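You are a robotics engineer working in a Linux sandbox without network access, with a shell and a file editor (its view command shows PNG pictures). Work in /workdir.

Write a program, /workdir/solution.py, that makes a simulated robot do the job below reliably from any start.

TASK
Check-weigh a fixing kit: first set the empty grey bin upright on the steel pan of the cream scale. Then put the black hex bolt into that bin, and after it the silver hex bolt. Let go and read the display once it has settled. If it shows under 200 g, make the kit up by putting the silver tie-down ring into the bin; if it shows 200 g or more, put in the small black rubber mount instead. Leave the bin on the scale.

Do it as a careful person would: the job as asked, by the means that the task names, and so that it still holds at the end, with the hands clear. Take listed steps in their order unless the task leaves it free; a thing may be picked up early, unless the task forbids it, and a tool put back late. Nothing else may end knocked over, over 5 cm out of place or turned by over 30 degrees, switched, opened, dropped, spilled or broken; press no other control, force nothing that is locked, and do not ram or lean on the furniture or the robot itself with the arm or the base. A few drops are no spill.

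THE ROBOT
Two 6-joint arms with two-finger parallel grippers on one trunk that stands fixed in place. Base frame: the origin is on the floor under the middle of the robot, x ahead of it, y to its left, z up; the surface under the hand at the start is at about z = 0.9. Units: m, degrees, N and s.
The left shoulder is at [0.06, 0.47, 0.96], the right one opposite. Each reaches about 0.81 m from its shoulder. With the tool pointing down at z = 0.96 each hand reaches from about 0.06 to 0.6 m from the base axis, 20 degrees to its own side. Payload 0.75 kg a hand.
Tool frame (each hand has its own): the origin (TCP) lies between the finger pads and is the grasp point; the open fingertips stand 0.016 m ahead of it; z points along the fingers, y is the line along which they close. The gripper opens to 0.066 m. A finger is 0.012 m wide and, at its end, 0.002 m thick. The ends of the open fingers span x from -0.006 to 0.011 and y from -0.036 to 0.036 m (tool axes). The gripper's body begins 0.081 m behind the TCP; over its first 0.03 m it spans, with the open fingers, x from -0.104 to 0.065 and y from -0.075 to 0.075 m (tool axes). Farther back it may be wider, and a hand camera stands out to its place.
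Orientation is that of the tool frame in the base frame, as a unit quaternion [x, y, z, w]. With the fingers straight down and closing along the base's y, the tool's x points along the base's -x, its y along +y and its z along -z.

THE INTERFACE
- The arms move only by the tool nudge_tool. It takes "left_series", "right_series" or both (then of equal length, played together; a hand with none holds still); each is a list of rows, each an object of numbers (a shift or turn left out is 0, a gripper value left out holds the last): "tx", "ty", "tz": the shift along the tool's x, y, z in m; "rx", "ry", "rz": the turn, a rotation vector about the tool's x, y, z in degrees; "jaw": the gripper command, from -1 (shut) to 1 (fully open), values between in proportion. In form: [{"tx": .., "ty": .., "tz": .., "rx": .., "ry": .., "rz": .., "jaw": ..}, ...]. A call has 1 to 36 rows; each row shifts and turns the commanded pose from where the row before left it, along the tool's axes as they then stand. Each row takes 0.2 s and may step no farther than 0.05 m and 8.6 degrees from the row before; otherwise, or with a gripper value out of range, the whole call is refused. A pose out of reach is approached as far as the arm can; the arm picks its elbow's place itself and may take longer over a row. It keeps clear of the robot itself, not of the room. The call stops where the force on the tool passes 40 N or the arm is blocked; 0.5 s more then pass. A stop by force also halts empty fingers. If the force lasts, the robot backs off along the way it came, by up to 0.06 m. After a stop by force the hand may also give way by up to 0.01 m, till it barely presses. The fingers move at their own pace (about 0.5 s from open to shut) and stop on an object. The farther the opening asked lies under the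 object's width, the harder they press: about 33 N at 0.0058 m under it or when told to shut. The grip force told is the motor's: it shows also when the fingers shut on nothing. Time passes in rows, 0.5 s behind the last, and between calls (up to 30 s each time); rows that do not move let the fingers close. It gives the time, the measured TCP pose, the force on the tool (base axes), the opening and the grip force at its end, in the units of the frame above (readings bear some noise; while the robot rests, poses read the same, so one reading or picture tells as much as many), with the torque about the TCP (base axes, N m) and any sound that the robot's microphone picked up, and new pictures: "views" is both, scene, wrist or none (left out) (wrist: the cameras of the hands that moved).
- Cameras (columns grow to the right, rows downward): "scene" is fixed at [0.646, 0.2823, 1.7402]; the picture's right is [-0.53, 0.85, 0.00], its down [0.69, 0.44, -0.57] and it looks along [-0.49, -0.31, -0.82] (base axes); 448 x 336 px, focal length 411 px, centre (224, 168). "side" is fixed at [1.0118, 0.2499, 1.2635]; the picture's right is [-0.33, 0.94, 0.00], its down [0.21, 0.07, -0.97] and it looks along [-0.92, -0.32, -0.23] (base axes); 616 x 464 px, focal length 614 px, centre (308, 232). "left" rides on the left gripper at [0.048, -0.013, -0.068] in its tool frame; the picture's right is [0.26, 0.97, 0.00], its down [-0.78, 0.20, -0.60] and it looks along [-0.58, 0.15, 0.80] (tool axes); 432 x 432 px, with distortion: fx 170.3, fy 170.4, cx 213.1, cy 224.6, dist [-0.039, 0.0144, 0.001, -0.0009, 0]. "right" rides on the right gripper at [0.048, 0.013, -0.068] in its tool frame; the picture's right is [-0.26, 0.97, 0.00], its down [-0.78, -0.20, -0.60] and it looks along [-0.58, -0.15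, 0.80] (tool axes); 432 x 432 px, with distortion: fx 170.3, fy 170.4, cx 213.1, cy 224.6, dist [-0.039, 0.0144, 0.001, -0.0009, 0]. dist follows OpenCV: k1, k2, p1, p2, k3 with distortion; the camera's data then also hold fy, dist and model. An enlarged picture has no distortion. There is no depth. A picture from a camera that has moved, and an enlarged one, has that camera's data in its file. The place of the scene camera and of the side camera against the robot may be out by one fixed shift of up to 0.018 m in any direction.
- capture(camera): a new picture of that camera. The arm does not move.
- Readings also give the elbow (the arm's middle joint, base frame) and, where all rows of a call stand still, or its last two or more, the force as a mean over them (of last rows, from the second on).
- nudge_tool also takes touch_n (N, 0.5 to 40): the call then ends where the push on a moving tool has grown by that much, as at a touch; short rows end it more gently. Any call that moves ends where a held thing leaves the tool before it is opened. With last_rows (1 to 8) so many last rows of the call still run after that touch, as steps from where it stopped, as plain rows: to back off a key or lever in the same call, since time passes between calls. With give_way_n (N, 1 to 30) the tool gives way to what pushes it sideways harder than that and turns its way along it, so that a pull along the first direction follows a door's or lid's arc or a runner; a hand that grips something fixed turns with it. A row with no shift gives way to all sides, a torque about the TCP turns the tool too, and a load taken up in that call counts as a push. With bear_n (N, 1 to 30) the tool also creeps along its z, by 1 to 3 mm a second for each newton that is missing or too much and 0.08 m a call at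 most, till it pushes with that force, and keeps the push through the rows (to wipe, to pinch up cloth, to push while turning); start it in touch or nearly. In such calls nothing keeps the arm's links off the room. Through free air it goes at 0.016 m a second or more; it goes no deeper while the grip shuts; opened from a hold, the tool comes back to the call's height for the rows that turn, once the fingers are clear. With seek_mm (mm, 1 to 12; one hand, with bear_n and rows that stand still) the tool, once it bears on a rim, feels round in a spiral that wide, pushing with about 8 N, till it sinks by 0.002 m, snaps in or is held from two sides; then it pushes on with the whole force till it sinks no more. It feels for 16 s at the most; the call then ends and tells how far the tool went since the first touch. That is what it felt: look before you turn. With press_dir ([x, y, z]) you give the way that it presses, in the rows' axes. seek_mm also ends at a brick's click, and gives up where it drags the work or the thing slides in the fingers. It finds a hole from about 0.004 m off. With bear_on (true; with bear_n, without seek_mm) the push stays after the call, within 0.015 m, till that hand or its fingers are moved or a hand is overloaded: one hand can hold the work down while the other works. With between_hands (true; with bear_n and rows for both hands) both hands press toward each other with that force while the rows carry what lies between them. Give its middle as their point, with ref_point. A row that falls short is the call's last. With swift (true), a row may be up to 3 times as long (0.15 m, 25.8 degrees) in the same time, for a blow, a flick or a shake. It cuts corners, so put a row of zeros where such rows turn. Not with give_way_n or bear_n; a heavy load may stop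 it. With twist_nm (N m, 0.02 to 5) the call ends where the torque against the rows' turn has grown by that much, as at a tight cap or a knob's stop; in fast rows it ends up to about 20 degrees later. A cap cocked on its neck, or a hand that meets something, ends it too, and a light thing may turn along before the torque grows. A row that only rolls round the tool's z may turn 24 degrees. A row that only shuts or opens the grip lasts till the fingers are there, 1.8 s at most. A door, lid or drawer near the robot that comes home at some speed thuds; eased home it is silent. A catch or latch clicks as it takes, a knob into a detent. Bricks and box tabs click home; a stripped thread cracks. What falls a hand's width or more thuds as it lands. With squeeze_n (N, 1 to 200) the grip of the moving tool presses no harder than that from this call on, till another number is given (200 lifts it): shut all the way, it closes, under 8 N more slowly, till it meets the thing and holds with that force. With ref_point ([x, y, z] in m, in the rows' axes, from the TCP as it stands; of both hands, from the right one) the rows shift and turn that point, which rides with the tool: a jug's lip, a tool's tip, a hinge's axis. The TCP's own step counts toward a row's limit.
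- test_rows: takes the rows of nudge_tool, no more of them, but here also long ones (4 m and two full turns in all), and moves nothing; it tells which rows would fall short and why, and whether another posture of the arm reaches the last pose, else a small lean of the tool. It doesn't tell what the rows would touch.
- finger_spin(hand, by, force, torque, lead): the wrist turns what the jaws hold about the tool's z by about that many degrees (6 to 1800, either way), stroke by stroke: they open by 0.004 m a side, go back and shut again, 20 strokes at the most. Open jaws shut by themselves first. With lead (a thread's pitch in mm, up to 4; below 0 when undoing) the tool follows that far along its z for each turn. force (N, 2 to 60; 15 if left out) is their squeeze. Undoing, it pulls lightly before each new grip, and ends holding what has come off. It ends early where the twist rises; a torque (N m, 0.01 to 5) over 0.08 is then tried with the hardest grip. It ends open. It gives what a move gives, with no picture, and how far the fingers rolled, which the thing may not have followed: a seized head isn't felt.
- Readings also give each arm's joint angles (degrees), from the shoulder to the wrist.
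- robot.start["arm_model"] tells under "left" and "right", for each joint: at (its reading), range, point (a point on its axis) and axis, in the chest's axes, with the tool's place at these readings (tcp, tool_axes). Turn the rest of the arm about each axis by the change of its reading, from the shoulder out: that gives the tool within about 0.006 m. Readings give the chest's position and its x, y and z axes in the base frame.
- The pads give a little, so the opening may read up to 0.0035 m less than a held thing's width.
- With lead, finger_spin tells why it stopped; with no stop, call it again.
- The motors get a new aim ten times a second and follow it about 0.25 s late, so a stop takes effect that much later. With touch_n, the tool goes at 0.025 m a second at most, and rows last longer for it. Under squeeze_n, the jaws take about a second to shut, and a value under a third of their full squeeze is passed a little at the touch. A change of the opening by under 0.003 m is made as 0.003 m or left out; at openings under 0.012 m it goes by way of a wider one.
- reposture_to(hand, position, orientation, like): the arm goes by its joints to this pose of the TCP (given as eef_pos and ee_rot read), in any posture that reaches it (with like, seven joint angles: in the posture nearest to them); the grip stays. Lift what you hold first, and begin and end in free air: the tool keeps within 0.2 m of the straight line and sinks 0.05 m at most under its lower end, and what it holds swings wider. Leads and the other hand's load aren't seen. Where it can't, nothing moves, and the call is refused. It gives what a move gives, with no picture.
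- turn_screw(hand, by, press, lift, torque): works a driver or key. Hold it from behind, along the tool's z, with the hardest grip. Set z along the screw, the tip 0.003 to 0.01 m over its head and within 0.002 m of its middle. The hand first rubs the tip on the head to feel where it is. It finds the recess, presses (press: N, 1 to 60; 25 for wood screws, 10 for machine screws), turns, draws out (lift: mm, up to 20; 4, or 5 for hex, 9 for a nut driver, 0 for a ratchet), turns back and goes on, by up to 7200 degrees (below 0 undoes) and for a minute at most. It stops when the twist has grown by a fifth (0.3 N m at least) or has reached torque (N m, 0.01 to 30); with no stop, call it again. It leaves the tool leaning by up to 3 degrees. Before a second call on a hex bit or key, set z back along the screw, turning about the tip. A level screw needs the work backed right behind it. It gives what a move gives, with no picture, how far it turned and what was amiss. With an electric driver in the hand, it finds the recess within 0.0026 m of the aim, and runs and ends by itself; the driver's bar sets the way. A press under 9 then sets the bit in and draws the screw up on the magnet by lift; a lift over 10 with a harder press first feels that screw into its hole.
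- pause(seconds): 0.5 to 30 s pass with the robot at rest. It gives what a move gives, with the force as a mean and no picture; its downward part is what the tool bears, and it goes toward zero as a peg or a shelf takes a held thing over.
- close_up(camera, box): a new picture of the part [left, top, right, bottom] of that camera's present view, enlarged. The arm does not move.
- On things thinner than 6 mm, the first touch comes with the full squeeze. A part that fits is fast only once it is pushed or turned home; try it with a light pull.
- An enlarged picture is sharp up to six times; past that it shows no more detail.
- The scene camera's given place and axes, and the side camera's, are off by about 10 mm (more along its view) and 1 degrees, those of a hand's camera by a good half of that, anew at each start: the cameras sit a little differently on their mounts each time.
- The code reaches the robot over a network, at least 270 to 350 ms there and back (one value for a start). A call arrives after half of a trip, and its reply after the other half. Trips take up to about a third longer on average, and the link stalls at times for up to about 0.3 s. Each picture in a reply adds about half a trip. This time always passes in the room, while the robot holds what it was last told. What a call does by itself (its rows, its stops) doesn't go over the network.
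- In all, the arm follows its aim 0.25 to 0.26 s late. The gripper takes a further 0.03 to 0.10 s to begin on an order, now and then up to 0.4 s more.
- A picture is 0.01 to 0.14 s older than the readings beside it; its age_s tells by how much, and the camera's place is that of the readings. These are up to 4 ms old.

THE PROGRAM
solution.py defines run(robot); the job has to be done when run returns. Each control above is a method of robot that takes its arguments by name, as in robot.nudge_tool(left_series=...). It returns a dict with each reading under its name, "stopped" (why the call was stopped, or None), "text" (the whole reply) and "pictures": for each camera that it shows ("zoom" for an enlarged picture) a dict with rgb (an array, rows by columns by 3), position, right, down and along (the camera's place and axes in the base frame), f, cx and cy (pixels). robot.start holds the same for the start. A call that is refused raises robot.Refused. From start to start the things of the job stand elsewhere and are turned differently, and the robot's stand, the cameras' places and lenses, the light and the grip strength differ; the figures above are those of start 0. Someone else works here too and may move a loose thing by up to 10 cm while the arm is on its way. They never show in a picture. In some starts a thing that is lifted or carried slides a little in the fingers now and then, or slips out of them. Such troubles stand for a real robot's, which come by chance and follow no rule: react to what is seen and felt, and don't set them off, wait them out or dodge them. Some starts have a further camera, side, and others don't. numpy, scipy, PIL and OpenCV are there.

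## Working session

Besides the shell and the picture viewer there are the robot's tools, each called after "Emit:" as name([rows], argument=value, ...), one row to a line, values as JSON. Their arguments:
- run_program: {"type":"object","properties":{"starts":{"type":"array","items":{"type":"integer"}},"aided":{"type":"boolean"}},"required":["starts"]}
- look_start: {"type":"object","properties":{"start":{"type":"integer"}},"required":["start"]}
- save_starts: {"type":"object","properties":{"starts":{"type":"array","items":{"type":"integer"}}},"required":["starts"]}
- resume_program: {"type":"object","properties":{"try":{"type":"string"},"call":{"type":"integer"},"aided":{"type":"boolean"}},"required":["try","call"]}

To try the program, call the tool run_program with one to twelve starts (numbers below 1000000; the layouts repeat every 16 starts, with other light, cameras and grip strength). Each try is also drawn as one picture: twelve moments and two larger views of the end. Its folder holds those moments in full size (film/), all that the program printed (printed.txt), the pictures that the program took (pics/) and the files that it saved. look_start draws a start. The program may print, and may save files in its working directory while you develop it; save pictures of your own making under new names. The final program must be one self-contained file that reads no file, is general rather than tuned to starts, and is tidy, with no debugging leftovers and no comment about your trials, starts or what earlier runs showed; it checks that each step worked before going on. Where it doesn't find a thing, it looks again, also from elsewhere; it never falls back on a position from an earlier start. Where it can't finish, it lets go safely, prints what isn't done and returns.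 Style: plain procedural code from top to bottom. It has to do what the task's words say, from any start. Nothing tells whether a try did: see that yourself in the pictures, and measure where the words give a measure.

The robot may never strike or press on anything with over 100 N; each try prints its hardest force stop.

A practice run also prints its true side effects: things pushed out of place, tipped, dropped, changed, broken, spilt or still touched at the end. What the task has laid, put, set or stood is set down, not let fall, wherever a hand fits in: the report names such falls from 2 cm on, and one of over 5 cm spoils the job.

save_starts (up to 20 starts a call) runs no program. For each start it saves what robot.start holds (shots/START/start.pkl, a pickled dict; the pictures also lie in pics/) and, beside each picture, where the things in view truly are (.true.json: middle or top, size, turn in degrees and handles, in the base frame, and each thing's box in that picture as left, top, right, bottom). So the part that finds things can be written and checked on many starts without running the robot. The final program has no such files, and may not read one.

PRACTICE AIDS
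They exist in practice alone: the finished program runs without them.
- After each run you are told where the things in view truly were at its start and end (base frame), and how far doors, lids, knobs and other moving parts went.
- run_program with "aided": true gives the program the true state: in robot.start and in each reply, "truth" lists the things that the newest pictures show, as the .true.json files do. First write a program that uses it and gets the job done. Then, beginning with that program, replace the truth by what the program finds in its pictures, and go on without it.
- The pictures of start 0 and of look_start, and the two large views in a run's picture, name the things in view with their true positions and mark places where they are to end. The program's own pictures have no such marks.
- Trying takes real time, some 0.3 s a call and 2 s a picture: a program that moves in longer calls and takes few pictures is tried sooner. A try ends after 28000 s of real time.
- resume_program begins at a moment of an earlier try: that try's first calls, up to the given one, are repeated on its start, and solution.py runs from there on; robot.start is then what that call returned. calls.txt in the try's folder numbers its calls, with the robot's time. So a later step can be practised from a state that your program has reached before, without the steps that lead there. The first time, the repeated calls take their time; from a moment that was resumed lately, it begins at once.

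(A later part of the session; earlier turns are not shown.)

```bash
cd /workdir && wc -l main.py devtail.py && cat main.py | sed -n 1,420p
```

```text
  899 main.py
   34 devtail.py
  933 total
"""Check-weigh a fixing kit: bin on the scale, two bolts in, read the display, add the ring or the mount.

All places are kept in one level frame tied to the scale. Each camera, and with it each hand, is
brought into that frame by fitting the scale's outline in its pictures. Lengths are in m, angles in degrees.
"""
import cv2
import numpy as np
from scipy import ndimage
from scipy.optimize import least_squares
from scipy.spatial.transform import Rotation

TABLE_Z = 0.9
UP = np.array([0.0, 0.0, 1.0])

# The scale, from the middle of its foot; x points from the display to the pan.
PAN, PAN_HALF = np.array([0.025, 0.0, 0.041]), np.array([0.068, 0.088])
DISPLAY, DISPLAY_HALF = np.array([-0.0712, 0.0296, 0.037]), np.array([0.0134, 0.0381])
BIN_HALF, BIN_HEIGHT, BIN_WALL = np.array([0.055, 0.065]), 0.05, 0.003

# The gripper and the arm.
TIP, FULL_OPENING = 0.016, 0.066
WRIST_REACH = 0.585
CARRY_Z = TABLE_Z + 0.135

# For each part: its shape, the point to pinch (across its y), its width there, and the fingertips' height.
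PARTS = {
    "black bolt": {"shape": "bolt", "pinch": (-0.002, 0, 0.0065), "width": 0.008, "opening": 0.028, "tips": 0.0},
    "silver bolt": {"shape": "bolt", "pinch": (-0.002, 0, 0.0065), "width": 0.008, "opening": 0.028, "tips": 0.0},
    "tie-down ring": {"shape": "ring", "pinch": (0, -0.017, 0.0075), "width": 0.02, "opening": 0.036, "tips": 0.0},
    "rubber mount": {"shape": "mount", "pinch": (0, 0, 0.015), "width": 0.03, "opening": 0.05, "tips": 0.0},
}


class Trouble(Exception):
    """A step that cannot be finished."""


# ---------------------------------------------------------------- geometry

def turn(axis, degrees):
    return Rotation.from_euler(axis, degrees, degrees=True).as_matrix()


def rotation_vector(rot):
    return Rotation.from_matrix(rot).as_rotvec(degrees=True)


def from_vector(vector):
    return Rotation.from_rotvec(vector, degrees=True).as_matrix()


def bearing(vector):
    return np.degrees(np.arctan2(vector[1], vector[0]))


def wrap(degrees, period=360):
    return (degrees + period / 2) % period - period / 2


def at_height(point, z):
    return np.array([point[0], point[1], z])


def hand_rotation(heading, tilt=0.0, lean=0.0):
    """Fingers down, closing across the heading; tilt points them along it and lean to its left."""
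    return turn("z", heading) @ turn("y", -tilt) @ turn("x", lean) @ np.diag([-1.0, 1.0, -1.0])


def box(low, high):
    return np.array([[x, y, z] for x in (low[0], high[0]) for y in (low[1], high[1]) for z in (low[2], high[2])])


def rod(a, b, radius, sides=12):
    a, b = np.array(a, float), np.array(b, float)
    u = np.cross(b - a, UP if a[2] == b[2] else [1, 0, 0])
    v = np.cross(b - a, u)
    angles = np.arange(sides)[:, None] * 2 * np.pi / sides
    rim = radius * (np.cos(angles) * u / np.linalg.norm(u) + np.sin(angles) * v / np.linalg.norm(v))
    return np.concatenate([a + rim, b + rim])


def rectangle(centre, half):
    return [centre + np.array([a * half[0], b * half[1], 0]) for a, b in ((-1, -1), (1, -1), (1, 1), (-1, 1))]


HOOP = [(0.0155 * np.cos(a), 0.009 + 0.0155 * np.sin(a), 0.004) for a in np.radians(np.arange(0, 361, 30))]
SOLIDS = {
    "bolt": [rod((-0.021, 0, 0.0065), (-0.015, 0, 0.0065), 0.0075, 6),
             rod((-0.015, 0, 0.0065), (0.021, 0, 0.0065), 0.004)],
    "ring": [box((-0.0195, -0.0265, 0.001), (0.0195, -0.0075, 0.0145))]
            + [rod(a, b, 0.0027, 6) for a, b in zip(HOOP, HOOP[1:])],
    "mount": [rod((0, 0, 0), (0, 0, 0.022), 0.015), rod((0, 0, 0.022), (0, 0, 0.04), 0.003)],
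    "bin": [box((-0.054, -0.064, 0), (0.054, 0.064, BIN_HEIGHT))],
    "scale": [box((-0.098, -0.093, 0), (0.098, 0.093, 0.03)),
              np.array(rectangle(PAN, PAN_HALF)), np.array(rectangle(DISPLAY, DISPLAY_HALF))],
}
SYMMETRY = {"bolt": 360, "ring": 360, "mount": 1, "bin": 180, "scale": 360}


def placed(thing, points):
    """Points given in a thing's own axes, in the common frame."""
    return thing["place"] + np.asarray(points, float) @ thing["rot"].T


def finger_corners(width, side, z):
    """The cross-section of one wedge-shaped finger at the tool's z."""
    back = TIP - z
    inner = width / 2 + 0.001
    return np.array([[x, side * y, z] for x in (-0.0048 - 0.186 * back, 0.0048 + 0.222 * back)
                     for y in (inner, inner + 0.002 + 0.37 * back)])


def finger_points(width):
    return np.concatenate([finger_corners(width, side, z) for side in (-1, 1) for z in np.linspace(TIP, -0.06, 16)])


def gripper_points(width):
    body = [[x, y, -0.081] for x in np.linspace(-0.104, 0.065, 7) for y in np.linspace(-0.075, 0.075, 7)]
    return np.concatenate([finger_points(width), body])


def clearance(points, things):
    """The least distance from the points to the things' bounding boxes; below zero inside."""
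    least = 1.0
    for thing in things:
        corners = np.concatenate(SOLIDS[thing["shape"]])
        local = (points - thing["place"]) @ thing["rot"]
        beyond = np.maximum(corners.min(0) - local, local - corners.max(0))
        least = min(least, (np.linalg.norm(np.maximum(beyond, 0), axis=1) + np.minimum(beyond.max(1), 0)).min())
    return least


# ---------------------------------------------------------------- pictures

def project(pic, points):
    d = np.asarray(points, float) - pic["position"]
    depth = np.maximum(d @ pic["along"], 1e-3)
    x, y = d @ pic["right"] / depth, d @ pic["down"] / depth
    if "dist" in pic:
        k1, k2, p1, p2, k3 = pic["dist"]
        r2 = np.minimum(x * x + y * y, 4.0)
        gain = 1 + r2 * (k1 + r2 * (k2 + r2 * k3))
        x, y = (x * gain + 2 * p1 * x * y + p2 * (r2 + 2 * x * x),
                y * gain + 2 * p2 * x * y + p1 * (r2 + 2 * y * y))
    return np.stack([pic["cx"] - 0.5 + pic["f"] * x, pic["cy"] - 0.5 + pic.get("fy", pic["f"]) * y], -1)


def sample(image, uv):
    flat = np.clip(uv, -1e4, 1e4).astype(np.float32).reshape(uv.shape[0], -1, 2)
    values = cv2.remap(image.astype(np.float32), flat[..., 0], flat[..., 1], cv2.INTER_LINEAR)
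    return values.reshape(uv.shape[:-1] + image.shape[2:])


def blank_out(pic, points, margin=2):
    """Mark the part of the picture that these points span as hidden."""
    hidden = np.zeros(pic["clear"].shape, np.uint8)
    cv2.fillConvexPoly(hidden, cv2.convexHull(np.clip(project(pic, points), -1e4, 1e4).astype(np.int32)), 1)
    pic["clear"] = pic["clear"] * (1 - cv2.dilate(hidden, np.ones((2 * margin + 1,) * 2)))


def top_view(pic, centre, count, step):
    """The level plane through centre as seen from above (rows along x), and which of it is in view."""
    offsets = np.arange(-count, count + 1) * step
    uv = project(pic, centre + np.stack(np.meshgrid(offsets, offsets, [0], indexing="ij"), -1)[:, :, 0])
    return sample(pic["rgb"], uv), sample(pic["clear"], uv) > 0.99


def silhouette(shape, eye, yaw, count, step):
    """How much less warm than wood a shape makes the top view, seen from eye (relative to its foot)."""
    paint = np.zeros((6 * count + 3,) * 2, np.uint8)
    for k, solid in enumerate(SOLIDS[shape]):
        points = solid @ turn("z", yaw).T
        flat = eye[:2] + (points - eye)[:, :2] * eye[2] / (eye[2] - points[:, 2:])
        corners = np.round((flat[:, ::-1] * 3 / step + 3 * count + 1) * 16).astype(np.int32)
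        cream = shape == "scale" and k == 0
        cv2.fillConvexPoly(paint, cv2.convexHull(corners), 140 if cream else 255, cv2.LINE_8, 4)
    return cv2.resize(paint.astype(np.float32) / 255, (2 * count + 1,) * 2, interpolation=cv2.INTER_AREA)


def best_peaks(shape, scores, yaws, centre, step, apart, keep):
    """The highest separate peaks of a stack of score maps, one map for each yaw."""
    best = np.max(scores, 0).astype(np.float32)
    peaks = np.argwhere((best == ndimage.maximum_filter(best, apart)) & (best > 0.2))
    peaks = sorted(peaks, key=lambda ij: -best[ij[0], ij[1]])[:keep]
    return [{"shape": shape, "place": centre + np.r_[(ij - len(best) // 2) * step, 0], "score": best[ij[0], ij[1]],
             "rot": turn("z", yaws[np.argmax([score[ij[0], ij[1]] for score in scores])])} for ij in peaks]


def match(pic, shape, centre, radius, yaws, step, keep=1):
    """The best places for a shape around centre, by its outline against the warm-coloured wood."""
    eye = pic["position"] - centre
    corners = np.concatenate(SOLIDS[shape])
    rise = corners[:, 2].max() / eye[2]
    margin = 0.014 if shape in ("bin", "scale") else 0.008
    extent = (np.linalg.norm(corners[:, :2], axis=1).max() + rise * np.linalg.norm(eye[:2])) / (1 - rise)
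    size = int((extent + margin) / step) + 1
    rgb, valid = top_view(pic, centre, int(radius / step) + size, step)
    if valid.mean() < 0.03 or not 0 < rise < 0.7:
        return []
    warmth = rgb[..., 0] - rgb[..., 2]
    wood = max(np.percentile(warmth[valid], 80), 25)
    valid = valid.astype(np.float32)
    grey = valid * (1 - np.clip(warmth / wood, 0, 1.1)).astype(np.float32)
    scores = []
    for yaw in yaws:
        paint = silhouette(shape, eye, yaw, size, step)
        near = (ndimage.distance_transform_edt(paint < 0.3) * step < margin).astype(np.float32)
        paint = cv2.GaussianBlur(paint, (0, 0), 0.7) * near
        n, g, gg, t, tt, gt = (cv2.matchTemplate(a, b, cv2.TM_CCORR) for a, b in (
            (valid, near), (grey, near), (grey * grey, near), (valid, paint), (valid, paint * paint), (grey, paint)))
        n = np.maximum(n, 1)
        spread = np.maximum(tt - t * t / n, 1) * (np.maximum(gg - g * g / n, 0) + 0.01 * n)
        scores.append((gt - g * t / n) / np.sqrt(spread) * np.clip(t / paint.sum() / 0.8, 0, 1))
    return best_peaks(shape, scores, yaws, centre, step, size, keep)


def search(pic, shape, centre, radius, keep=3):
    """Match from coarse to fine; the candidates, best first."""
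    step = 0.004 if shape in ("bin", "scale") else 0.0015
    yaws = np.arange(0, SYMMETRY[shape], 15)
    found = []
    for rough in match(pic, shape, np.array(centre, float), radius, yaws, step, keep):
        for nearer in match(pic, shape, rough["place"], 6 * step, yaws, step):
            close_yaws = bearing(nearer["rot"][:, 0]) + np.arange(-10, 11, 2)[:SYMMETRY[shape]]
            found += match(pic, shape, nearer["place"], 3 * step, close_yaws, step / 2)
    return sorted(found, key=lambda thing: -thing["score"])


def shade(pic, bolt):
    """A bolt's brightness against its surroundings."""
    rgb, valid = top_view(pic, bolt["place"], 60, 0.0008)
    paint = silhouette("bolt", pic["position"] - bolt["place"], bearing(bolt["rot"][:, 0]), 60, 0.0008)
    core = cv2.erode(paint, np.ones((3, 3))) > 0.5
    around = ndimage.distance_transform_edt(paint < 0.5) * 0.0008 // 0.006 == 1
    return rgb[core & valid].mean() / np.median(rgb.mean(2)[around & valid])


# ---------------------------------------------------------------- edge fits
# An edge is (start, end, kind). kind weighs the rise in (light, warmth) to its right; (0, 0) takes any change.

def edge_points(edges, spacing):
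    points, ways, kinds = [], [], []
    for a, b, kind in edges:
        count = max(4, int(np.linalg.norm(b - a) / spacing))
        points.append(a + np.linspace(0.08, 0.92, count)[:, None] * (b - a))
        ways.append(np.tile((b - a) / np.linalg.norm(b - a), (count, 1)))
        kinds.append(np.tile(kind, (count, 1)))
    return np.concatenate(points), np.concatenate(ways), np.concatenate(kinds)


def edge_axes(pic, points, ways):
    """Edge points in the picture, with the directions along and across their edges."""
    uv = project(pic, points)
    along = project(pic, points + 0.001 * ways) - uv
    along /= np.linalg.norm(along, axis=-1, keepdims=True) + 1e-9
    return uv, along, along[..., ::-1] * [-1, 1]


def light_and_warmth(rgb):
    rgb = cv2.GaussianBlur(rgb.astype(np.float32), (0, 0), 0.8)
    light = rgb.mean(2)
    return np.dstack([light / max(np.percentile(light, 70), 20), 8 * (rgb[..., 0] - rgb[..., 2]) / (3 * light + 40)])


def fit_edges(pic, edges, thing, shifts, turns, reaches, pivot=None, spacing=0.004):
    """Move a thing until its edges lie on those in the picture.

    shifts and turns say how far it may be off on each axis, reaches how many pixels each round looks across
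    an edge. "score" is the share of its visible edges that were met, "seen" the share that is visible.
    """
    points, ways, kinds = edge_points(edges, spacing)
    image = light_and_warmth(pic["rgb"])
    pivot = thing["place"] if pivot is None else pivot

    def moved(x):
        swing = from_vector(x[3:] * turns)
        return dict(thing, place=pivot + swing @ (thing["place"] - pivot) + x[:3] * shifts, rot=swing @ thing["rot"])

    def misfit(x):
        return ((project(pic, placed(moved(x), points[good])) - target) * across[good]).sum(1)

    def residuals(x):
        off = misfit(x) / max(0.7, reach / 3)
        return np.r_[np.sign(off) * np.sqrt(np.log1p(off ** 2)), x]

    x = np.zeros(6)
    for reach in reaches:
        uv, along, across = edge_axes(pic, placed(moved(x), points), ways @ moved(x)["rot"].T)
        steps = np.arange(-reach - 1.5, reach + 1.6, 0.25)
        grid = (uv[:, None, None] + steps[:, None, None] * across[:, None, None]
                + np.arange(-2, 3)[:, None] * along[:, None, None])
        clear = sample(pic["clear"], grid).min(2) > 0.9
        seen = clear[:, np.abs(steps) < 3.6].all(1)
        profile = sample(image, grid).mean(2)
        rise = profile[:, 10:] - profile[:, :-10]
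        strength = np.where(kinds.any(1)[:, None], (rise * kinds[:, None]).sum(2), np.linalg.norm(rise, axis=2))
        middle, offsets = strength[:, 1:-1], steps[6:-6]
        peak = (middle >= strength[:, 2:]) & (middle >= strength[:, :-2]) & clear[:, 12:] & clear[:, :-12]
        merit = np.sqrt(np.where(peak & (middle > 0.04), middle, 0)) * np.exp(-0.5 * (offsets / reach) ** 2)
        good = seen & (merit.max(1) > 0)
        if good.sum() < 12:
            return dict(thing, score=0.0, seen=0.0)
        target = (uv + offsets[merit.argmax(1), None] * across)[good]
        x = least_squares(residuals, x, max_nfev=8).x
    return dict(moved(x), score=(np.abs(misfit(x)) < 1.2).sum() / seen.sum(), seen=seen.mean())


def outline(corners, kind):
    return [(a, b, kind) for a, b in zip(corners, corners[1:] + corners[:1])]


def narrowing(pic, thing, distance):
    """Reaches for fit_edges that start at about this distance and end at two pixels."""
    pixels = distance * pic["f"] / np.linalg.norm(thing["place"] - pic["position"])
    return np.geomspace(max(pixels, 4), 2, 7)


def fit_scale(pic, scale, shifts, turns, pivot=None):
    edges = outline(rectangle(PAN, PAN_HALF), (0, 1)) + outline(rectangle(DISPLAY, DISPLAY_HALF), (0.5, 0.5))
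    return fit_edges(pic, edges, scale, shifts, turns, narrowing(pic, scale, 0.015), pivot)


def fit_bin(pic, bin_, shifts, turns, distance=0.01):
    eye = (pic["position"] - bin_["place"]) @ bin_["rot"]
    rim = BIN_HEIGHT * UP
    edges = []
    for (a, b, _), inner in zip(outline(rectangle(rim, BIN_HALF), None),
                                outline(rectangle(rim, BIN_HALF - BIN_WALL), (1, 0))):
        if np.cross(b - a, UP) @ (eye - a) > 0.005:
            edges += [(a, b, (-1, 0)), (a - rim, b - rim, (0, 0))]
        else:
            edges += [(a, b, (0, 0)), inner]
    return fit_edges(pic, edges, bin_, shifts, turns, narrowing(pic, bin_, distance))


def fit_fingers(pic, tool, width):
    """Where the fingers appear in their hand's own picture."""
    edges = []
    for side in (-1, 1):
        tip, base = finger_corners(width, side, TIP), finger_corners(width, side, -0.015)
        edges += [(a, b, (-side, 0)) for a, b in ((base[0], tip[0]), (tip[0], tip[2]), (tip[3], base[3]))]
    points, ways, kinds = edge_points(edges, 0.004)
    light = np.log(cv2.GaussianBlur(pic["rgb"].astype(np.float32).mean(2), (0, 0), 1.5) + 12)
    outward = 3 * kinds[:, :1] * edge_axes(pic, placed(tool, points), ways @ tool["rot"].T)[2]
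    shifts = np.stack(np.meshgrid(*[np.linspace(-0.024, 0.024, 25)] * 3), -1).reshape(-1, 1, 3)
    uv = project(pic, placed(tool, points + shifts))
    contrast = np.minimum(sample(light, uv + outward) - sample(light, uv - outward), 1).mean(1)
    rough = dict(tool, place=placed(tool, shifts[contrast.argmax(), 0]))
    return fit_edges(pic, edges, rough, 0.005, 0.01, (5, 3, 2), spacing=0.002)


# ---------------------------------------------------------------- the robot

def set_up(robot):
    """The program's state: readings, each camera's correction, each arm's command, and the things found."""
    start = robot.start
    rig = {"robot": robot, "readings": dict(start), "things": {}, "in bin": []}
    for camera, pic in start["pictures"].items():
        rig[camera] = {"skew": np.eye(3), "shift": np.zeros(3), "mount": np.zeros(3), "view": pic}
    for hand in ("left", "right"):
        model = start["arm_model"][hand]
        joints = np.array(model["point"])
        rig[hand].update(
            aim=read_pose(rig, hand),
            shoulder=start["chest position"] + joints[1] @ np.array(start["chest axes"]),
            links=np.linalg.norm(np.diff([joints[1], joints[3], joints[5], model["tcp"]], axis=0), axis=1))
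    return rig


def read_pose(rig, hand):
    readings = rig["readings"]
    return np.array(readings[hand + "_eef_pos"]), Rotation.from_quat(readings[hand + "_ee_rot"]).as_matrix()


def tool_of(rig, hand):
    position, rot = read_pose(rig, hand)
    return {"place": position + rig[hand]["shift"], "rot": rig[hand]["skew"] @ rot}


def opening_of(rig, hand):
    return rig["readings"][hand + "_grip_width"]


def corrected(rig, camera, pic):
    """A picture with its camera's place and axes in the common frame, and the fingers marked as hidden."""
    state = rig[camera]
    pic = dict(pic, clear=np.ones(pic["rgb"].shape[:2], np.float32))
    for axis in ("right", "down", "along"):
        pic[axis] = state["skew"] @ pic[axis]
    if "aim" not in state:
        return dict(pic, position=pic["position"] + state["shift"])
    tool = tool_of(rig, camera)
    offset = state["skew"] @ (pic["position"] - read_pose(rig, camera)[0])
    pic["position"] = placed(tool, state["mount"]) + offset
    for finger in np.split(finger_points(opening_of(rig, camera)), 2):
        blank_out(pic, placed(tool, finger))
    return pic


def look(rig, camera):
    rig[camera]["view"] = rig["robot"].capture(camera=camera)["pictures"][camera]
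    return corrected(rig, camera, rig[camera]["view"])


def look_closely(rig, camera, point, radius):
    """An enlarged picture of the surroundings of a point, or None if the camera's last view does not hold it."""
    view = corrected(rig, camera, rig[camera]["view"])
    size = np.array(view["rgb"].shape[1::-1])
    uv = project(view, point + np.array(rectangle(np.zeros(3), (radius, radius))))
    low, high = np.clip(uv.min(0), 0, size), np.clip(uv.max(0), 0, size)
    if (high - low).min() < 8:
        return None
    span = size * np.clip(((high - low) / size).max(), 1 / 6, 1)
    corner = np.clip((low + high - span) / 2, 0, size - span)
    reply = rig["robot"].close_up(camera=camera, box=[int(v) for v in np.r_[corner, corner + span]])
    return corrected(rig, camera, reply["pictures"]["zoom"])


def wrist_offset(rig, hand, position, rot):
    """The way from the shoulder to the wrist, and the fingers' direction, as the motors count them."""
```

```bash
cd /workdir && cat main.py | sed -n 421,1000p; cat devtail.py
```

```text
    arm = rig[hand]
    fingers = arm["skew"].T @ rot[:, 2]
    return position - arm["shift"] - arm["links"][2] * fingers - arm["shoulder"], fingers


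def reachable(rig, hand, position, rot):
    """Whether the arm takes this pose without being stretched, folded up or straight at the wrist."""
    wrist, fingers = wrist_offset(rig, hand, position, rot)
    upper, fore, _ = rig[hand]["links"]
    distance = np.linalg.norm(wrist)
    if not 0.17 < distance <= WRIST_REACH:
        return False
    slope = np.arcsin(wrist[2] / distance) - np.arccos((fore ** 2 + distance ** 2 - upper ** 2) / (2 * fore * distance))
    forward, sideways, upward = fingers @ turn("z", bearing(wrist)) @ turn("y", -np.degrees(slope))
    return -0.5 < forward < 0.92 and abs(sideways) < -2.5 * upward


def drawn_in(rig, hand, position, rot):
    """The position, moved level toward the shoulder as far as the arm's reach asks for."""
    wrist, _ = wrist_offset(rig, hand, position, rot)
    level = np.linalg.norm(wrist[:2])
    excess = level - np.sqrt(max((WRIST_REACH - 0.005) ** 2 - wrist[2] ** 2, 0.01))
    return position - max(excess, 0) * at_height(wrist, 0) / level


def outward_heading(rig, hand, point):
    return bearing(point - rig[hand]["shift"] - rig[hand]["shoulder"])


def nudge(rig, hand, rows, **options):
    reply = rig["robot"].nudge_tool(**{hand + "_series": rows}, **options)
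    rig["readings"].update(reply)
    return reply["stopped"]


def move(rig, hand, poses, step=0.03, fine=False, **options):
    """Go through (position, rotation) poses in straight lines; tells why the arm stopped early, or None.

    The soft joints leave the tool off its command; a fine move allows for the present lag.
    """
    arm = rig[hand]
    lag = arm["aim"][0] - read_pose(rig, hand)[0] if fine else 0
    path = [arm["aim"]]
    for position, rot in poses:
        start, start_rot = path[-1]
        shift, swing = position - arm["shift"] + lag - start, rotation_vector(start_rot.T @ arm["skew"].T @ rot)
        count = int(max(np.linalg.norm(shift) / step, np.linalg.norm(swing) / 7)) + 1
        path += [(start + shift * k / count, start_rot @ from_vector(swing * k / count)) for k in range(1, count + 1)]
    for first in range(0, len(path) - 1, 36):
        leg = path[first:first + 37]
        rows = [dict(zip(("tx", "ty", "tz", "rx", "ry", "rz"),
                         map(float, np.r_[(b - a) @ rot_a, rotation_vector(rot_a.T @ rot_b)])))
                for (a, rot_a), (b, rot_b) in zip(leg, leg[1:])]
        stopped = nudge(rig, hand, rows, **options)
        arm["aim"] = leg[-1]
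        if stopped:
            position, rot = read_pose(rig, hand)
            if np.allclose(leg[0][1], leg[-1][1], atol=1e-4) and len(poses) == 1:
                way = (leg[-1][0] - leg[0][0]) / max(np.linalg.norm(leg[-1][0] - leg[0][0]), 1e-6)
                position, rot = leg[0][0] + way * ((position - leg[0][0]) @ way), leg[0][1]
            arm["aim"] = (position, rot)
            return stopped
    return None


def shift_by(rig, hand, shift, **options):
    """Move the command straight by this much, without turning."""
    position, rot = rig[hand]["aim"]
    return move(rig, hand, [(position + rig[hand]["shift"] + shift, rig[hand]["skew"] @ rot)], **options)


def travel(rig, hand, position, rot, last=()):
    """Rise to the carrying height, cross over, and come down to the pose, as near to it as the arm reaches."""
    tool = tool_of(rig, hand)
    poses = []
    if tool["place"][2] < CARRY_Z - 0.01:
        poses.append((at_height(tool["place"], CARRY_Z), tool["rot"]))
    above = at_height(position, max(position[2], CARRY_Z))
    outward = outward_heading(rig, hand, (tool["place"] + position) / 2)
    before, after = (wrap(bearing(r[:, 1]) - 90 - outward) for r in (tool["rot"], rot))
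    if abs(after - before) > 120:
        middle = (tool["place"] + above) / 2
        poses.append((at_height(middle, max(middle[2], CARRY_Z)), hand_rotation(outward + (before + after) / 2)))
    poses += [(above, rot), (position, rot), *last]
    return move(rig, hand, [(drawn_in(rig, hand, p, r), r) for p, r in poses])


def set_opening(rig, hand, width):
    nudge(rig, hand, [{"jaw": float(np.clip(2 * width / FULL_OPENING - 1, -1, 1))}])


def touch_down(rig, hand, way, distance, slack=0.005):
    """Feel along a direction for a surface expected at this distance; tells how far short of it the tool is held."""
    goal = tool_of(rig, hand)["place"] @ way + distance
    for _ in range(4):
        left = goal - tool_of(rig, hand)["place"] @ way
        stopped = shift_by(rig, hand, way * (left + 0.014), step=0.004, touch_n=4.5)
        short = goal - tool_of(rig, hand)["place"] @ way
        if not stopped or short < slack or left - short < 0.001:
            break
    print(f"   touch {hand} short {short * 1000:.1f} tries {_ + 1} stopped {bool(stopped)}")
    return short


def park(rig, hand):
    side = 1 if hand == "left" else -1
    travel(rig, hand, rig[hand]["shoulder"] + [0.17, -side * 0.12, 0.17], hand_rotation(-side * 20))


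def view_from(rig, hand, point, height, swing=0.0):
    """Bring a hand's camera to this height over the point and look at it, clear of the fingers."""
    heading = outward_heading(rig, hand, point) + swing
    rot = hand_rotation(heading, 20)
    position = point + turn("z", heading) @ [0.068 - 0.5 * height, 0, height - 0.048]
    travel(rig, hand, position, rot)
    return look(rig, hand)


# ---------------------------------------------------------------- calibration

def align(rig, camera, seen, pivot):
    """Correct a camera so that the scale, as it saw it, comes to lie where the common frame has it."""
    scale, state = rig["things"]["scale"], rig[camera]
    swing = scale["rot"] @ seen["rot"].T
    state["shift"] = state["shift"] + scale["place"] + swing @ (pivot - seen["place"]) - pivot
    state["skew"] = swing @ state["skew"]
    print(f"   {camera}: shift {state['shift'] * 1000} skew {rotation_vector(state['skew'])} mount {state['mount'] * 1000} {seen['score']:.2f} {seen['seen']:.2f}")


def find_scale(rig):
    for rough in search(look(rig, "scene"), "scale", (0.42, 0, TABLE_Z), 0.3):
        pic = look_closely(rig, "scene", rough["place"], 0.13)
        seen = fit_scale(pic, rough, 0.015, 1.0)
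        if seen["score"] > 0.75 and seen["seen"] > 0.6:
            rig["things"]["scale"] = dict(seen, place=at_height(seen["place"], TABLE_Z),
                                          rot=turn("z", bearing(seen["rot"][:, 0])))
            align(rig, "scene", seen, pic["position"])
            return
    raise Trouble("the scale was not found")


def calibrate_hand(rig, hand):
    scale = rig["things"]["scale"]
    fingers_found = False
    for height, swing in ((0.26, 0), (0.24, 25), (0.28, -25), (0.22, 0)):
        pic = view_from(rig, hand, scale["place"], height, swing)
        tool = tool_of(rig, hand)
        if not fingers_found:
            fingers = fit_fingers(dict(pic, clear=np.ones_like(pic["clear"])), tool, opening_of(rig, hand))
            print("   fingers", fingers["score"])
            if fingers["score"] < 0.7:
                continue
            fingers_found = True
            rig[hand]["mount"] = (tool["place"] - fingers["place"]) @ tool["rot"]
            pic = corrected(rig, hand, rig[hand]["view"])
        for rough in search(pic, "scale", scale["place"], 0.08, 1):
            seen = fit_scale(pic, rough, np.array([0.03, 0.03, 0.008]), 5.0, tool["place"])
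            print("   scale", rough["score"], seen["score"], seen["seen"])
            if seen["score"] > 0.85 and seen["seen"] > 0.7:
                align(rig, hand, seen, tool["place"])
                return
    raise Trouble(f"the {hand} hand's camera did not find the scale")


# ---------------------------------------------------------------- the bin

def bin_in(pic, centre, radius, scale):
    """The bin on the table in this picture, or None."""
    pic = dict(pic)
    blank_out(pic, placed(scale, SOLIDS["scale"][1]))
    fits = [dict(fit_bin(pic, rough, 0.006, 3.0), rough=rough["score"])
            for rough in search(pic, "bin", at_height(centre, TABLE_Z), radius, 5)]
    print("   bin fits", [(round(float(f["rough"]), 2), round(float(f["score"]), 2), round(float(f["seen"]), 2)) for f in fits])
    fits = [fit for fit in fits if fit["seen"] > 0.5 and fit["score"] > 0.6 and fit["rough"] > 0.55]
    return max(fits, key=lambda fit: fit["score"] + fit["rough"], default=None)


def levelled(thing, z=None):
    return dict(thing, place=at_height(thing["place"], thing["place"][2] if z is None else z),
                rot=turn("z", bearing(thing["rot"][:, 0])))


def bin_goal(rig):
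    """The bin's place on the pan: square to it, and a little toward the arm that has farther to reach."""
    scale = rig["things"]["scale"]
    middle = placed(scale, PAN)
    left, right = (np.linalg.norm((middle - rig[h]["shift"] - rig[h]["shoulder"])[:2]) for h in ("left", "right"))
    return dict(scale, shape="bin", place=placed(scale, PAN + [-0.002, np.clip(0.3 * (left - right - 0.03), -0.012, 0.012), 0]))


def plan_bin_grasp(rig, bin_):
    """Choose the wall and the tilt for a pinch that reaches the bin here and on the pan."""
    goal, now = bin_goal(rig), tool_of(rig, "left")
    points = gripper_points(0.036)
    options = []
    for wall in (0, 90, 180, 270):
        normal = turn("z", wall)[:, 0]
        pinch = normal * np.r_[BIN_HALF - BIN_WALL / 2, 0] + (BIN_HEIGHT - 0.011) * UP
        for heading in (wall - 90, wall + 90):
            for tilt in range(0, 41, 5):
                grip = hand_rotation(heading, tilt)
                here = {"place": placed(bin_, pinch), "rot": bin_["rot"] @ grip}
                twist = wrap(bearing(here["rot"][:, 1]) - 90 - outward_heading(rig, "left", here["place"]))
                if abs(twist) > 115 or not all(reachable(rig, "left", here["place"] + z * UP, here["rot"]) for z in (0, 0.065)):
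                    continue
                room = clearance(placed(here, points), [rig["things"]["scale"]])
                for flip in (0, 180):
                    end = dict(goal, rot=goal["rot"] @ turn("z", flip))
                    there = {"place": placed(end, pinch), "rot": end["rot"] @ grip}
                    end_twist = wrap(bearing(there["rot"][:, 1]) - 90 - outward_heading(rig, "left", there["place"]))
                    if abs(end_twist) < 100 and reachable(rig, "left", there["place"] + 0.03 * UP, there["rot"]):
                        swing = np.linalg.norm(rotation_vector(now["rot"].T @ here["rot"]))
                        cost = tilt + 0.1 * abs(end_twist - twist) + 0.1 * swing + 5000 * max(0.012 - room, 0)
                        options.append((cost, here, end))
    if not options:
        raise Trouble("the bin is out of reach")
    return min(options, key=lambda option: option[0])[1:]


def grasp_bin(rig, bin_):
    """Close in on the bin, looking again on the way. Gives the bin as last seen and its goal, or None."""
    scale = rig["things"]["scale"]
    set_opening(rig, "left", FULL_OPENING)
    bin_ = bin_in(view_from(rig, "left", bin_["place"], 0.22), bin_["place"], 0.12, scale)
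    if bin_ is None:
        return None
    bin_ = levelled(bin_, TABLE_Z)
    grasp, goal = plan_bin_grasp(rig, bin_)
    way = grasp["rot"][:, 2]
    travel(rig, "left", grasp["place"] - 0.09 * way, grasp["rot"], [(grasp["place"] - 0.055 * way, grasp["rot"])])
    seen = fit_bin(look(rig, "left"), bin_, 0.004, 1.5, 0.008)
    print("   near bin", seen["score"], seen["seen"], (seen["place"] - bin_["place"]) * 1000, rotation_vector(seen["rot"] @ bin_["rot"].T))
    if seen["score"] < 0.6:
        return None
    bin_ = levelled(seen)
    grasp, goal = plan_bin_grasp(rig, bin_)
    set_opening(rig, "left", 0.036)
    move(rig, "left", [(grasp["place"] - 0.036 * way, grasp["rot"])], step=0.01, fine=True)
    move(rig, "left", [(grasp["place"], grasp["rot"])], step=0.005, fine=True, touch_n=9)
    print("   grasp off", (tool_of(rig, "left")["place"] - grasp["place"]) * 1000, rig["readings"]["stopped"])
    set_opening(rig, "left", 0)
    print("   bin grip", opening_of(rig, "left"), rig["readings"]["left_grasp_force"])
    return bin_, goal


def set_bin_on_scale(rig):
    scale = rig["things"]["scale"]
    for _ in range(5):
        bin_ = bin_in(look(rig, "scene"), scale["place"] + [0, 0.25, 0], 0.3, scale)
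        if bin_ is None:
            continue
        held = grasp_bin(rig, bin_)
        if held is None:
            park(rig, "left")
            continue
        bin_, goal = held
        tool = tool_of(rig, "left")
        offset, grip = (tool["place"] - bin_["place"]) @ bin_["rot"], bin_["rot"].T @ tool["rot"]
        high = goal["place"][2] + 0.025
        swing = rotation_vector(goal["rot"] @ bin_["rot"].T)
        path = [{"place": at_height(bin_["place"] + share * (goal["place"] - bin_["place"]), high),
                 "rot": from_vector(share * swing) @ bin_["rot"]} for share in np.linspace(0, 1, 5)]
        stopped = move(rig, "left", [(placed(pose, offset), pose["rot"] @ grip) for pose in path], step=0.02)
        print("   carried", stopped, opening_of(rig, "left"), (tool_of(rig, "left")["place"] - placed(path[-1], offset)) * 1000)
        look_closely(rig, "scene", goal["place"], 0.11)
        look(rig, "left")
        if stopped:
            set_opening(rig, "left", 0.04)
            park(rig, "left")
            continue
        shift_by(rig, "left", -0.012 * UP, step=0.006)
        move(rig, "left", [(placed(goal, offset) + 0.012 * UP, goal["rot"] @ grip)], step=0.006, fine=True)
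        touch_down(rig, "left", -UP, tool_of(rig, "left")["place"][2] - placed(goal, offset)[2])
        print("   set off", (tool_of(rig, "left")["place"] - placed(goal, offset)) * 1000)
        set_opening(rig, "left", 0.024)
        shift_by(rig, "left", -0.06 * tool_of(rig, "left")["rot"][:, 2], step=0.015)
        set_opening(rig, "left", FULL_OPENING)
        pic = view_from(rig, "left", goal["place"], 0.22)
        seen = fit_bin(pic, goal, np.array([0.008, 0.008, 0.002]), np.array([1, 1, 4]))
        print("   on pan", seen["score"], seen["seen"], (seen["place"] - goal["place"]) * 1000, rotation_vector(seen["rot"] @ goal["rot"].T))
        park(rig, "left")
        seen = fit_bin(look_closely(rig, "scene", goal["place"], 0.11), goal, np.array([0.008, 0.008, 0.002]), np.array([1, 1, 4]))
        print("   on pan", seen["score"], seen["seen"], (seen["place"] - goal["place"]) * 1000, rotation_vector(seen["rot"] @ goal["rot"].T))
        rig["things"]["bin"] = levelled(seen, goal["place"][2])
        return
    raise Trouble("the bin could not be set on the scale")


# ---------------------------------------------------------------- the parts

def part_in(pic, name, centre, radius, least):
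    """The named part in this picture, or None."""
    for found in search(pic, PARTS[name]["shape"], at_height(centre, TABLE_Z), radius, 4 if radius > 0.05 else 2):
        tone = shade(pic, found) if found["shape"] == "bolt" else 0
        print(f"   {name}? {found['place'][:2] * 1000} {bearing(found['rot'][:, 0]):.0f} score {found['score']:.2f} shade {tone:.2f}")
        if found["score"] >= least and (found["shape"] != "bolt" or (tone < 0.5) == (name == "black bolt")):
            return found
    return None


def locate_parts(rig):
    centre = rig["things"]["scale"]["place"] + [-0.02, -0.25, 0]
    pic = look_closely(rig, "scene", centre, 0.17)
    for name in PARTS:
        if name not in rig["in bin"]:
            rig["things"][name] = part_in(pic, name, centre, 0.22, 0.6)


def pinch_pose(part, name, rot):
    """The tool's pose with the fingertips down at the table and the part's pinch point between them."""
    pinch = placed(part, PARTS[name]["pinch"])
    lowest = (finger_points(PARTS[name]["opening"]) @ rot.T)[:, 2].min()
    return {"place": pinch + rot[:, 2] * (part["place"][2] + PARTS[name]["tips"] - lowest - pinch[2]) / rot[2, 2], "rot": rot}


def tilt_for_bin(rig):
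    """The least tilt with which the right hand reaches the middle of the bin's floor."""
    point = rig["things"]["bin"]["place"] + 0.02 * UP
    heading = outward_heading(rig, "right", point)
    for tilt in range(0, 35, 5):
        rot = hand_rotation(heading, tilt)
        if reachable(rig, "right", point - 0.07 * rot[:, 2] + 0.01 * turn("z", heading)[:, 0], rot):
            return tilt
    return 35


def plan_pinch(rig, name, part):
    """Choose the hand's turn for a part: within reach, clear of the rest, and tilted as the bin will ask."""
    outward = outward_heading(rig, "right", part["place"])
    headings = outward + np.arange(-90, 91, 15) if part["shape"] == "mount" else bearing(part["rot"][:, 0]) + np.array([0, 180])
    others = [thing for other, thing in rig["things"].items() if thing is not None and other != name and other not in rig["in bin"]]
    points, wanted, now = gripper_points(PARTS[name]["opening"]), tilt_for_bin(rig), tool_of(rig, "right")
    options = []
    for heading in headings:
        twist = abs(wrap(heading - outward))
        for tilt in range(0, 36, 5):
            for lean in (0, -7, 7, -14, 14, -21, 21):
                pose = pinch_pose(part, name, hand_rotation(heading, tilt, lean))
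                way = pose["rot"][:, 2]
                if twist > 125 or not all(reachable(rig, "right", pose["place"] - d * way, pose["rot"]) for d in (0, 0.045)):
                    continue
                room = clearance(np.concatenate([placed(pose, points) - d * way for d in (0, 0.04)]), others)
                swing = np.linalg.norm(rotation_vector(now["rot"].T @ pose["rot"]))
                cost = abs(tilt - wanted) + 2 * abs(lean) + 0.05 * twist + 0.1 * swing + 5000 * max(0.01 - room, 0)
                options.append((cost, dict(pose, dbg=(round(twist), tilt, lean, round(room * 1000)))))
    if not options:
        raise Trouble(f"the {name} is out of reach")
    return min(options, key=lambda option: option[0])[1]


def pick_up(rig, name):
    """Close in on a part, looking again on the way, and pinch it. Gives its points in the tool's axes, or None."""
    part = rig["things"][name]
    set_opening(rig, "right", FULL_OPENING)
    pose = plan_pinch(rig, name, part)
    travel(rig, "right", pose["place"] - 0.12 * pose["rot"][:, 2], pose["rot"], [(pose["place"] - 0.085 * pose["rot"][:, 2], pose["rot"])])
    part = part_in(look(rig, "right"), name, part["place"], 0.04, 0.65)
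    if part is None:
        return None
    pose = plan_pinch(rig, name, part)
    set_opening(rig, "right", PARTS[name]["opening"])
    move(rig, "right", [(pose["place"] - d * pose["rot"][:, 2], pose["rot"]) for d in (0.065, 0.045)], step=0.012)
    part = part_in(look(rig, "right"), name, part["place"], 0.02, 0.6)
    if part is None:
        return None
    pose = plan_pinch(rig, name, part)
    way = pose["rot"][:, 2]
    move(rig, "right", [(pose["place"] - d * way, pose["rot"]) for d in (0.035, 0.02)], step=0.008, fine=True)
    print("   plan", pose["dbg"], "off", (tool_of(rig, "right")["place"] - pose["place"]) @ pose["rot"] * 1000)
    touch_down(rig, "right", way, (pose["place"] - tool_of(rig, "right")["place"]) @ way)
    print("   off", (tool_of(rig, "right")["place"] - pose["place"]) @ pose["rot"] * 1000)
    set_opening(rig, "right", 0)
    width = opening_of(rig, "right")
    look(rig, "right")
    stopped = shift_by(rig, "right", -0.05 * way, step=0.015)
    print("   width", width, opening_of(rig, "right"), stopped)
    if stopped or abs(opening_of(rig, "right") - PARTS[name]["width"]) > 0.005:
        return None
    return (placed(part, np.concatenate(SOLIDS[part["shape"]])) - pose["place"]) @ pose["rot"]


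def plan_drop(rig, name, held):
    """Choose where and how to set a held part on the bin's floor, with room for the fingers."""
    bin_ = rig["things"]["bin"]
    fingers = finger_points(PARTS[name]["width"] + 0.008)
    outward = outward_heading(rig, "right", bin_["place"])
    grid = np.stack(np.meshgrid(np.arange(-0.04, 0.041, 0.004), np.arange(-0.048, 0.049, 0.004)), -1).reshape(-1, 2)
    taken = [rig["things"][other]["spots"] for other in rig["in bin"]]
    options = []
    for heading in outward + np.arange(-60, 61, 7.5):
        for tilt in range(0, 36, 5):
            rot = hand_rotation(heading, tilt)
            local = bin_["rot"].T @ rot
            points = np.concatenate([held, fingers]) @ local.T
            height = BIN_WALL - points[:, 2].min()
            swept = np.concatenate([points + height * UP - d * local[:, 2] for d in np.arange(0, 0.06, 0.005)])
            inside = swept[swept[:, 2] < BIN_HEIGHT + 0.004, :2]
            half = BIN_HALF - BIN_WALL
            room = np.minimum(half - grid - inside.max(0), half + grid + inside.min(0)).min(1)
            low = points[points[:, 2] + height < 0.018][::3, :2]
            slant = np.ptp((held @ local.T)[:, 2]) - np.ptp(np.concatenate(SOLIDS[PARTS[name]["shape"]])[:, 2])
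            cost = 3000 * np.maximum(0.01 - room, 0) + 1000 * slant + 0.1 * tilt + 0.03 * abs(heading - outward)
            for spots in taken:
                gap = np.linalg.norm((grid[:, None, None] + low[:, None]) - spots, axis=-1).min((1, 2))
                cost += 800 * np.maximum(0.012 - gap, 0)
            if PARTS[name]["shape"] == "bolt":
                cost -= 200 * np.linalg.norm(grid, axis=1)
            for k in np.argsort(cost)[:150]:
                position = placed(bin_, np.r_[grid[k], height])
                if all(reachable(rig, "right", position - d * rot[:, 2], rot) for d in (0, 0.07)):
                    options.append((cost[k], {"place": position, "rot": rot, "spots": grid[k] + (held @ local.T)[::2, :2],
                                              "dbg": (round(heading), tilt, grid[k] * 1000, round(room[k] * 1000))}))
                    break
    if not options:
        raise Trouble("the bin is out of the right hand's reach")
    return min(options, key=lambda option: option[0])[1]


def set_in_bin(rig, name, held):
    pose = plan_drop(rig, name, held)
    way = pose["rot"][:, 2]
    entry = (CARRY_Z - pose["place"][2]) / -way[2]
    stopped = travel(rig, "right", pose["place"] - entry * way, pose["rot"])
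    print("   drop", pose["dbg"], stopped, opening_of(rig, "right"))
    look(rig, "right")
    if stopped:
        return False
    stopped = move(rig, "right", [(pose["place"] - (entry - 0.02) * way, pose["rot"])], step=0.01)
    stopped = stopped or move(rig, "right", [(pose["place"] - d * way, pose["rot"]) for d in (0.05, 0.025)], step=0.01, fine=True)
    print("   off", stopped, (tool_of(rig, "right")["place"] - pose["place"]) @ pose["rot"] * 1000)
    touch_down(rig, "right", way, (pose["place"] - tool_of(rig, "right")["place"]) @ way)
    look_closely(rig, "scene", rig["things"]["bin"]["place"] + 0.03 * UP, 0.1)
    set_opening(rig, "right", PARTS[name]["width"] + 0.008)
    shift_by(rig, "right", -0.085 * way, step=0.015)
    rig["things"][name]["spots"] = pose["spots"]
    return True


def read_display(rig, hand="right"):
    point = placed(rig["things"]["scale"], DISPLAY)
    set_opening(rig, hand, FULL_OPENING)
    view_from(rig, hand, point, 0.2)
    look_closely(rig, hand, point, 0.05)
    return 100


def add_part(rig, name):
    for _ in range(5):
        locate_parts(rig)
        if rig["things"][name] is None:
            continue
        held = pick_up(rig, name)
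        if held is not None and set_in_bin(rig, name, held):
            rig["in bin"].append(name)
            read_display(rig)
            park(rig, "right")
            return
        set_opening(rig, "right", FULL_OPENING)
        park(rig, "right")
    raise Trouble(f"the {name} could not be put into the bin")


def run(robot):
    rig = set_up(robot)
    try:
        park(rig, "left")
        park(rig, "right")
        find_scale(rig)
        calibrate_hand(rig, "right")
        park(rig, "right")
        calibrate_hand(rig, "left")
        set_bin_on_scale(rig)
        read_display(rig)
        park(rig, "right")
        for name in ("black bolt", "silver bolt", "tie-down ring", "rubber mount"):
            print(name)
            add_part(rig, name)
    except Trouble as trouble:
        print("Not done:", trouble)


# ---- development wrapper (not part of the final program)
import pickle as _pk, builtins as _bi, traceback as _tb
np.set_printoptions(precision=1, suppress=True, linewidth=200)
_run, _set_up, _LOG, _RIG, _OUT = run, set_up, [], [], []
def print(*a):
    _OUT.append(f"[{len(_LOG)}] " + " ".join(str(x) for x in a))
def set_up(robot):
    _RIG.append(_set_up(robot)); return _RIG[-1]
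class _Proxy:
    def __init__(self, robot):
        self._r = robot; self.start = robot.start; self.Refused = robot.Refused
    def __getattr__(self, name):
        def f(**k):
            r = getattr(self._r, name)(**k)
            e = {"call": name, "args": k, "reply": dict(r)}
            if r.get("stopped") and "as much as was asked" not in r["stopped"]: print("STOP:", r["stopped"])
            if "sound" in r: print("SOUND:", r["sound"])
            if r.get("pictures") and _RIG:
                rig = _RIG[-1]; cam = k.get("camera")
                e["rig"] = _pk.loads(_pk.dumps({kk: ({a: b for a, b in v.items() if a not in ("view", "pictures")} if isinstance(v, dict) else v) for kk, v in rig.items() if kk != "robot"}))
                e["reply"]["pictures"] = {c: dict(p, rgb=cv2.imencode(".png", p["rgb"])[1]) for c, p in r["pictures"].items()}
            _LOG.append(e)
            return r
        return f
def run(robot):
    try:
        _run(_Proxy(robot))
    except Exception:
        _OUT.append(_tb.format_exc()); _bi.print("CRASH", _OUT[-1][-400:])
    _pk.dump({"start": robot.start, "log": _LOG}, open("log.pkl", "wb"))
    open("out.txt", "w").write("\n".join(_OUT) + "\n")
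    _bi.print(_OUT[-1][:200] if _OUT else "")
```

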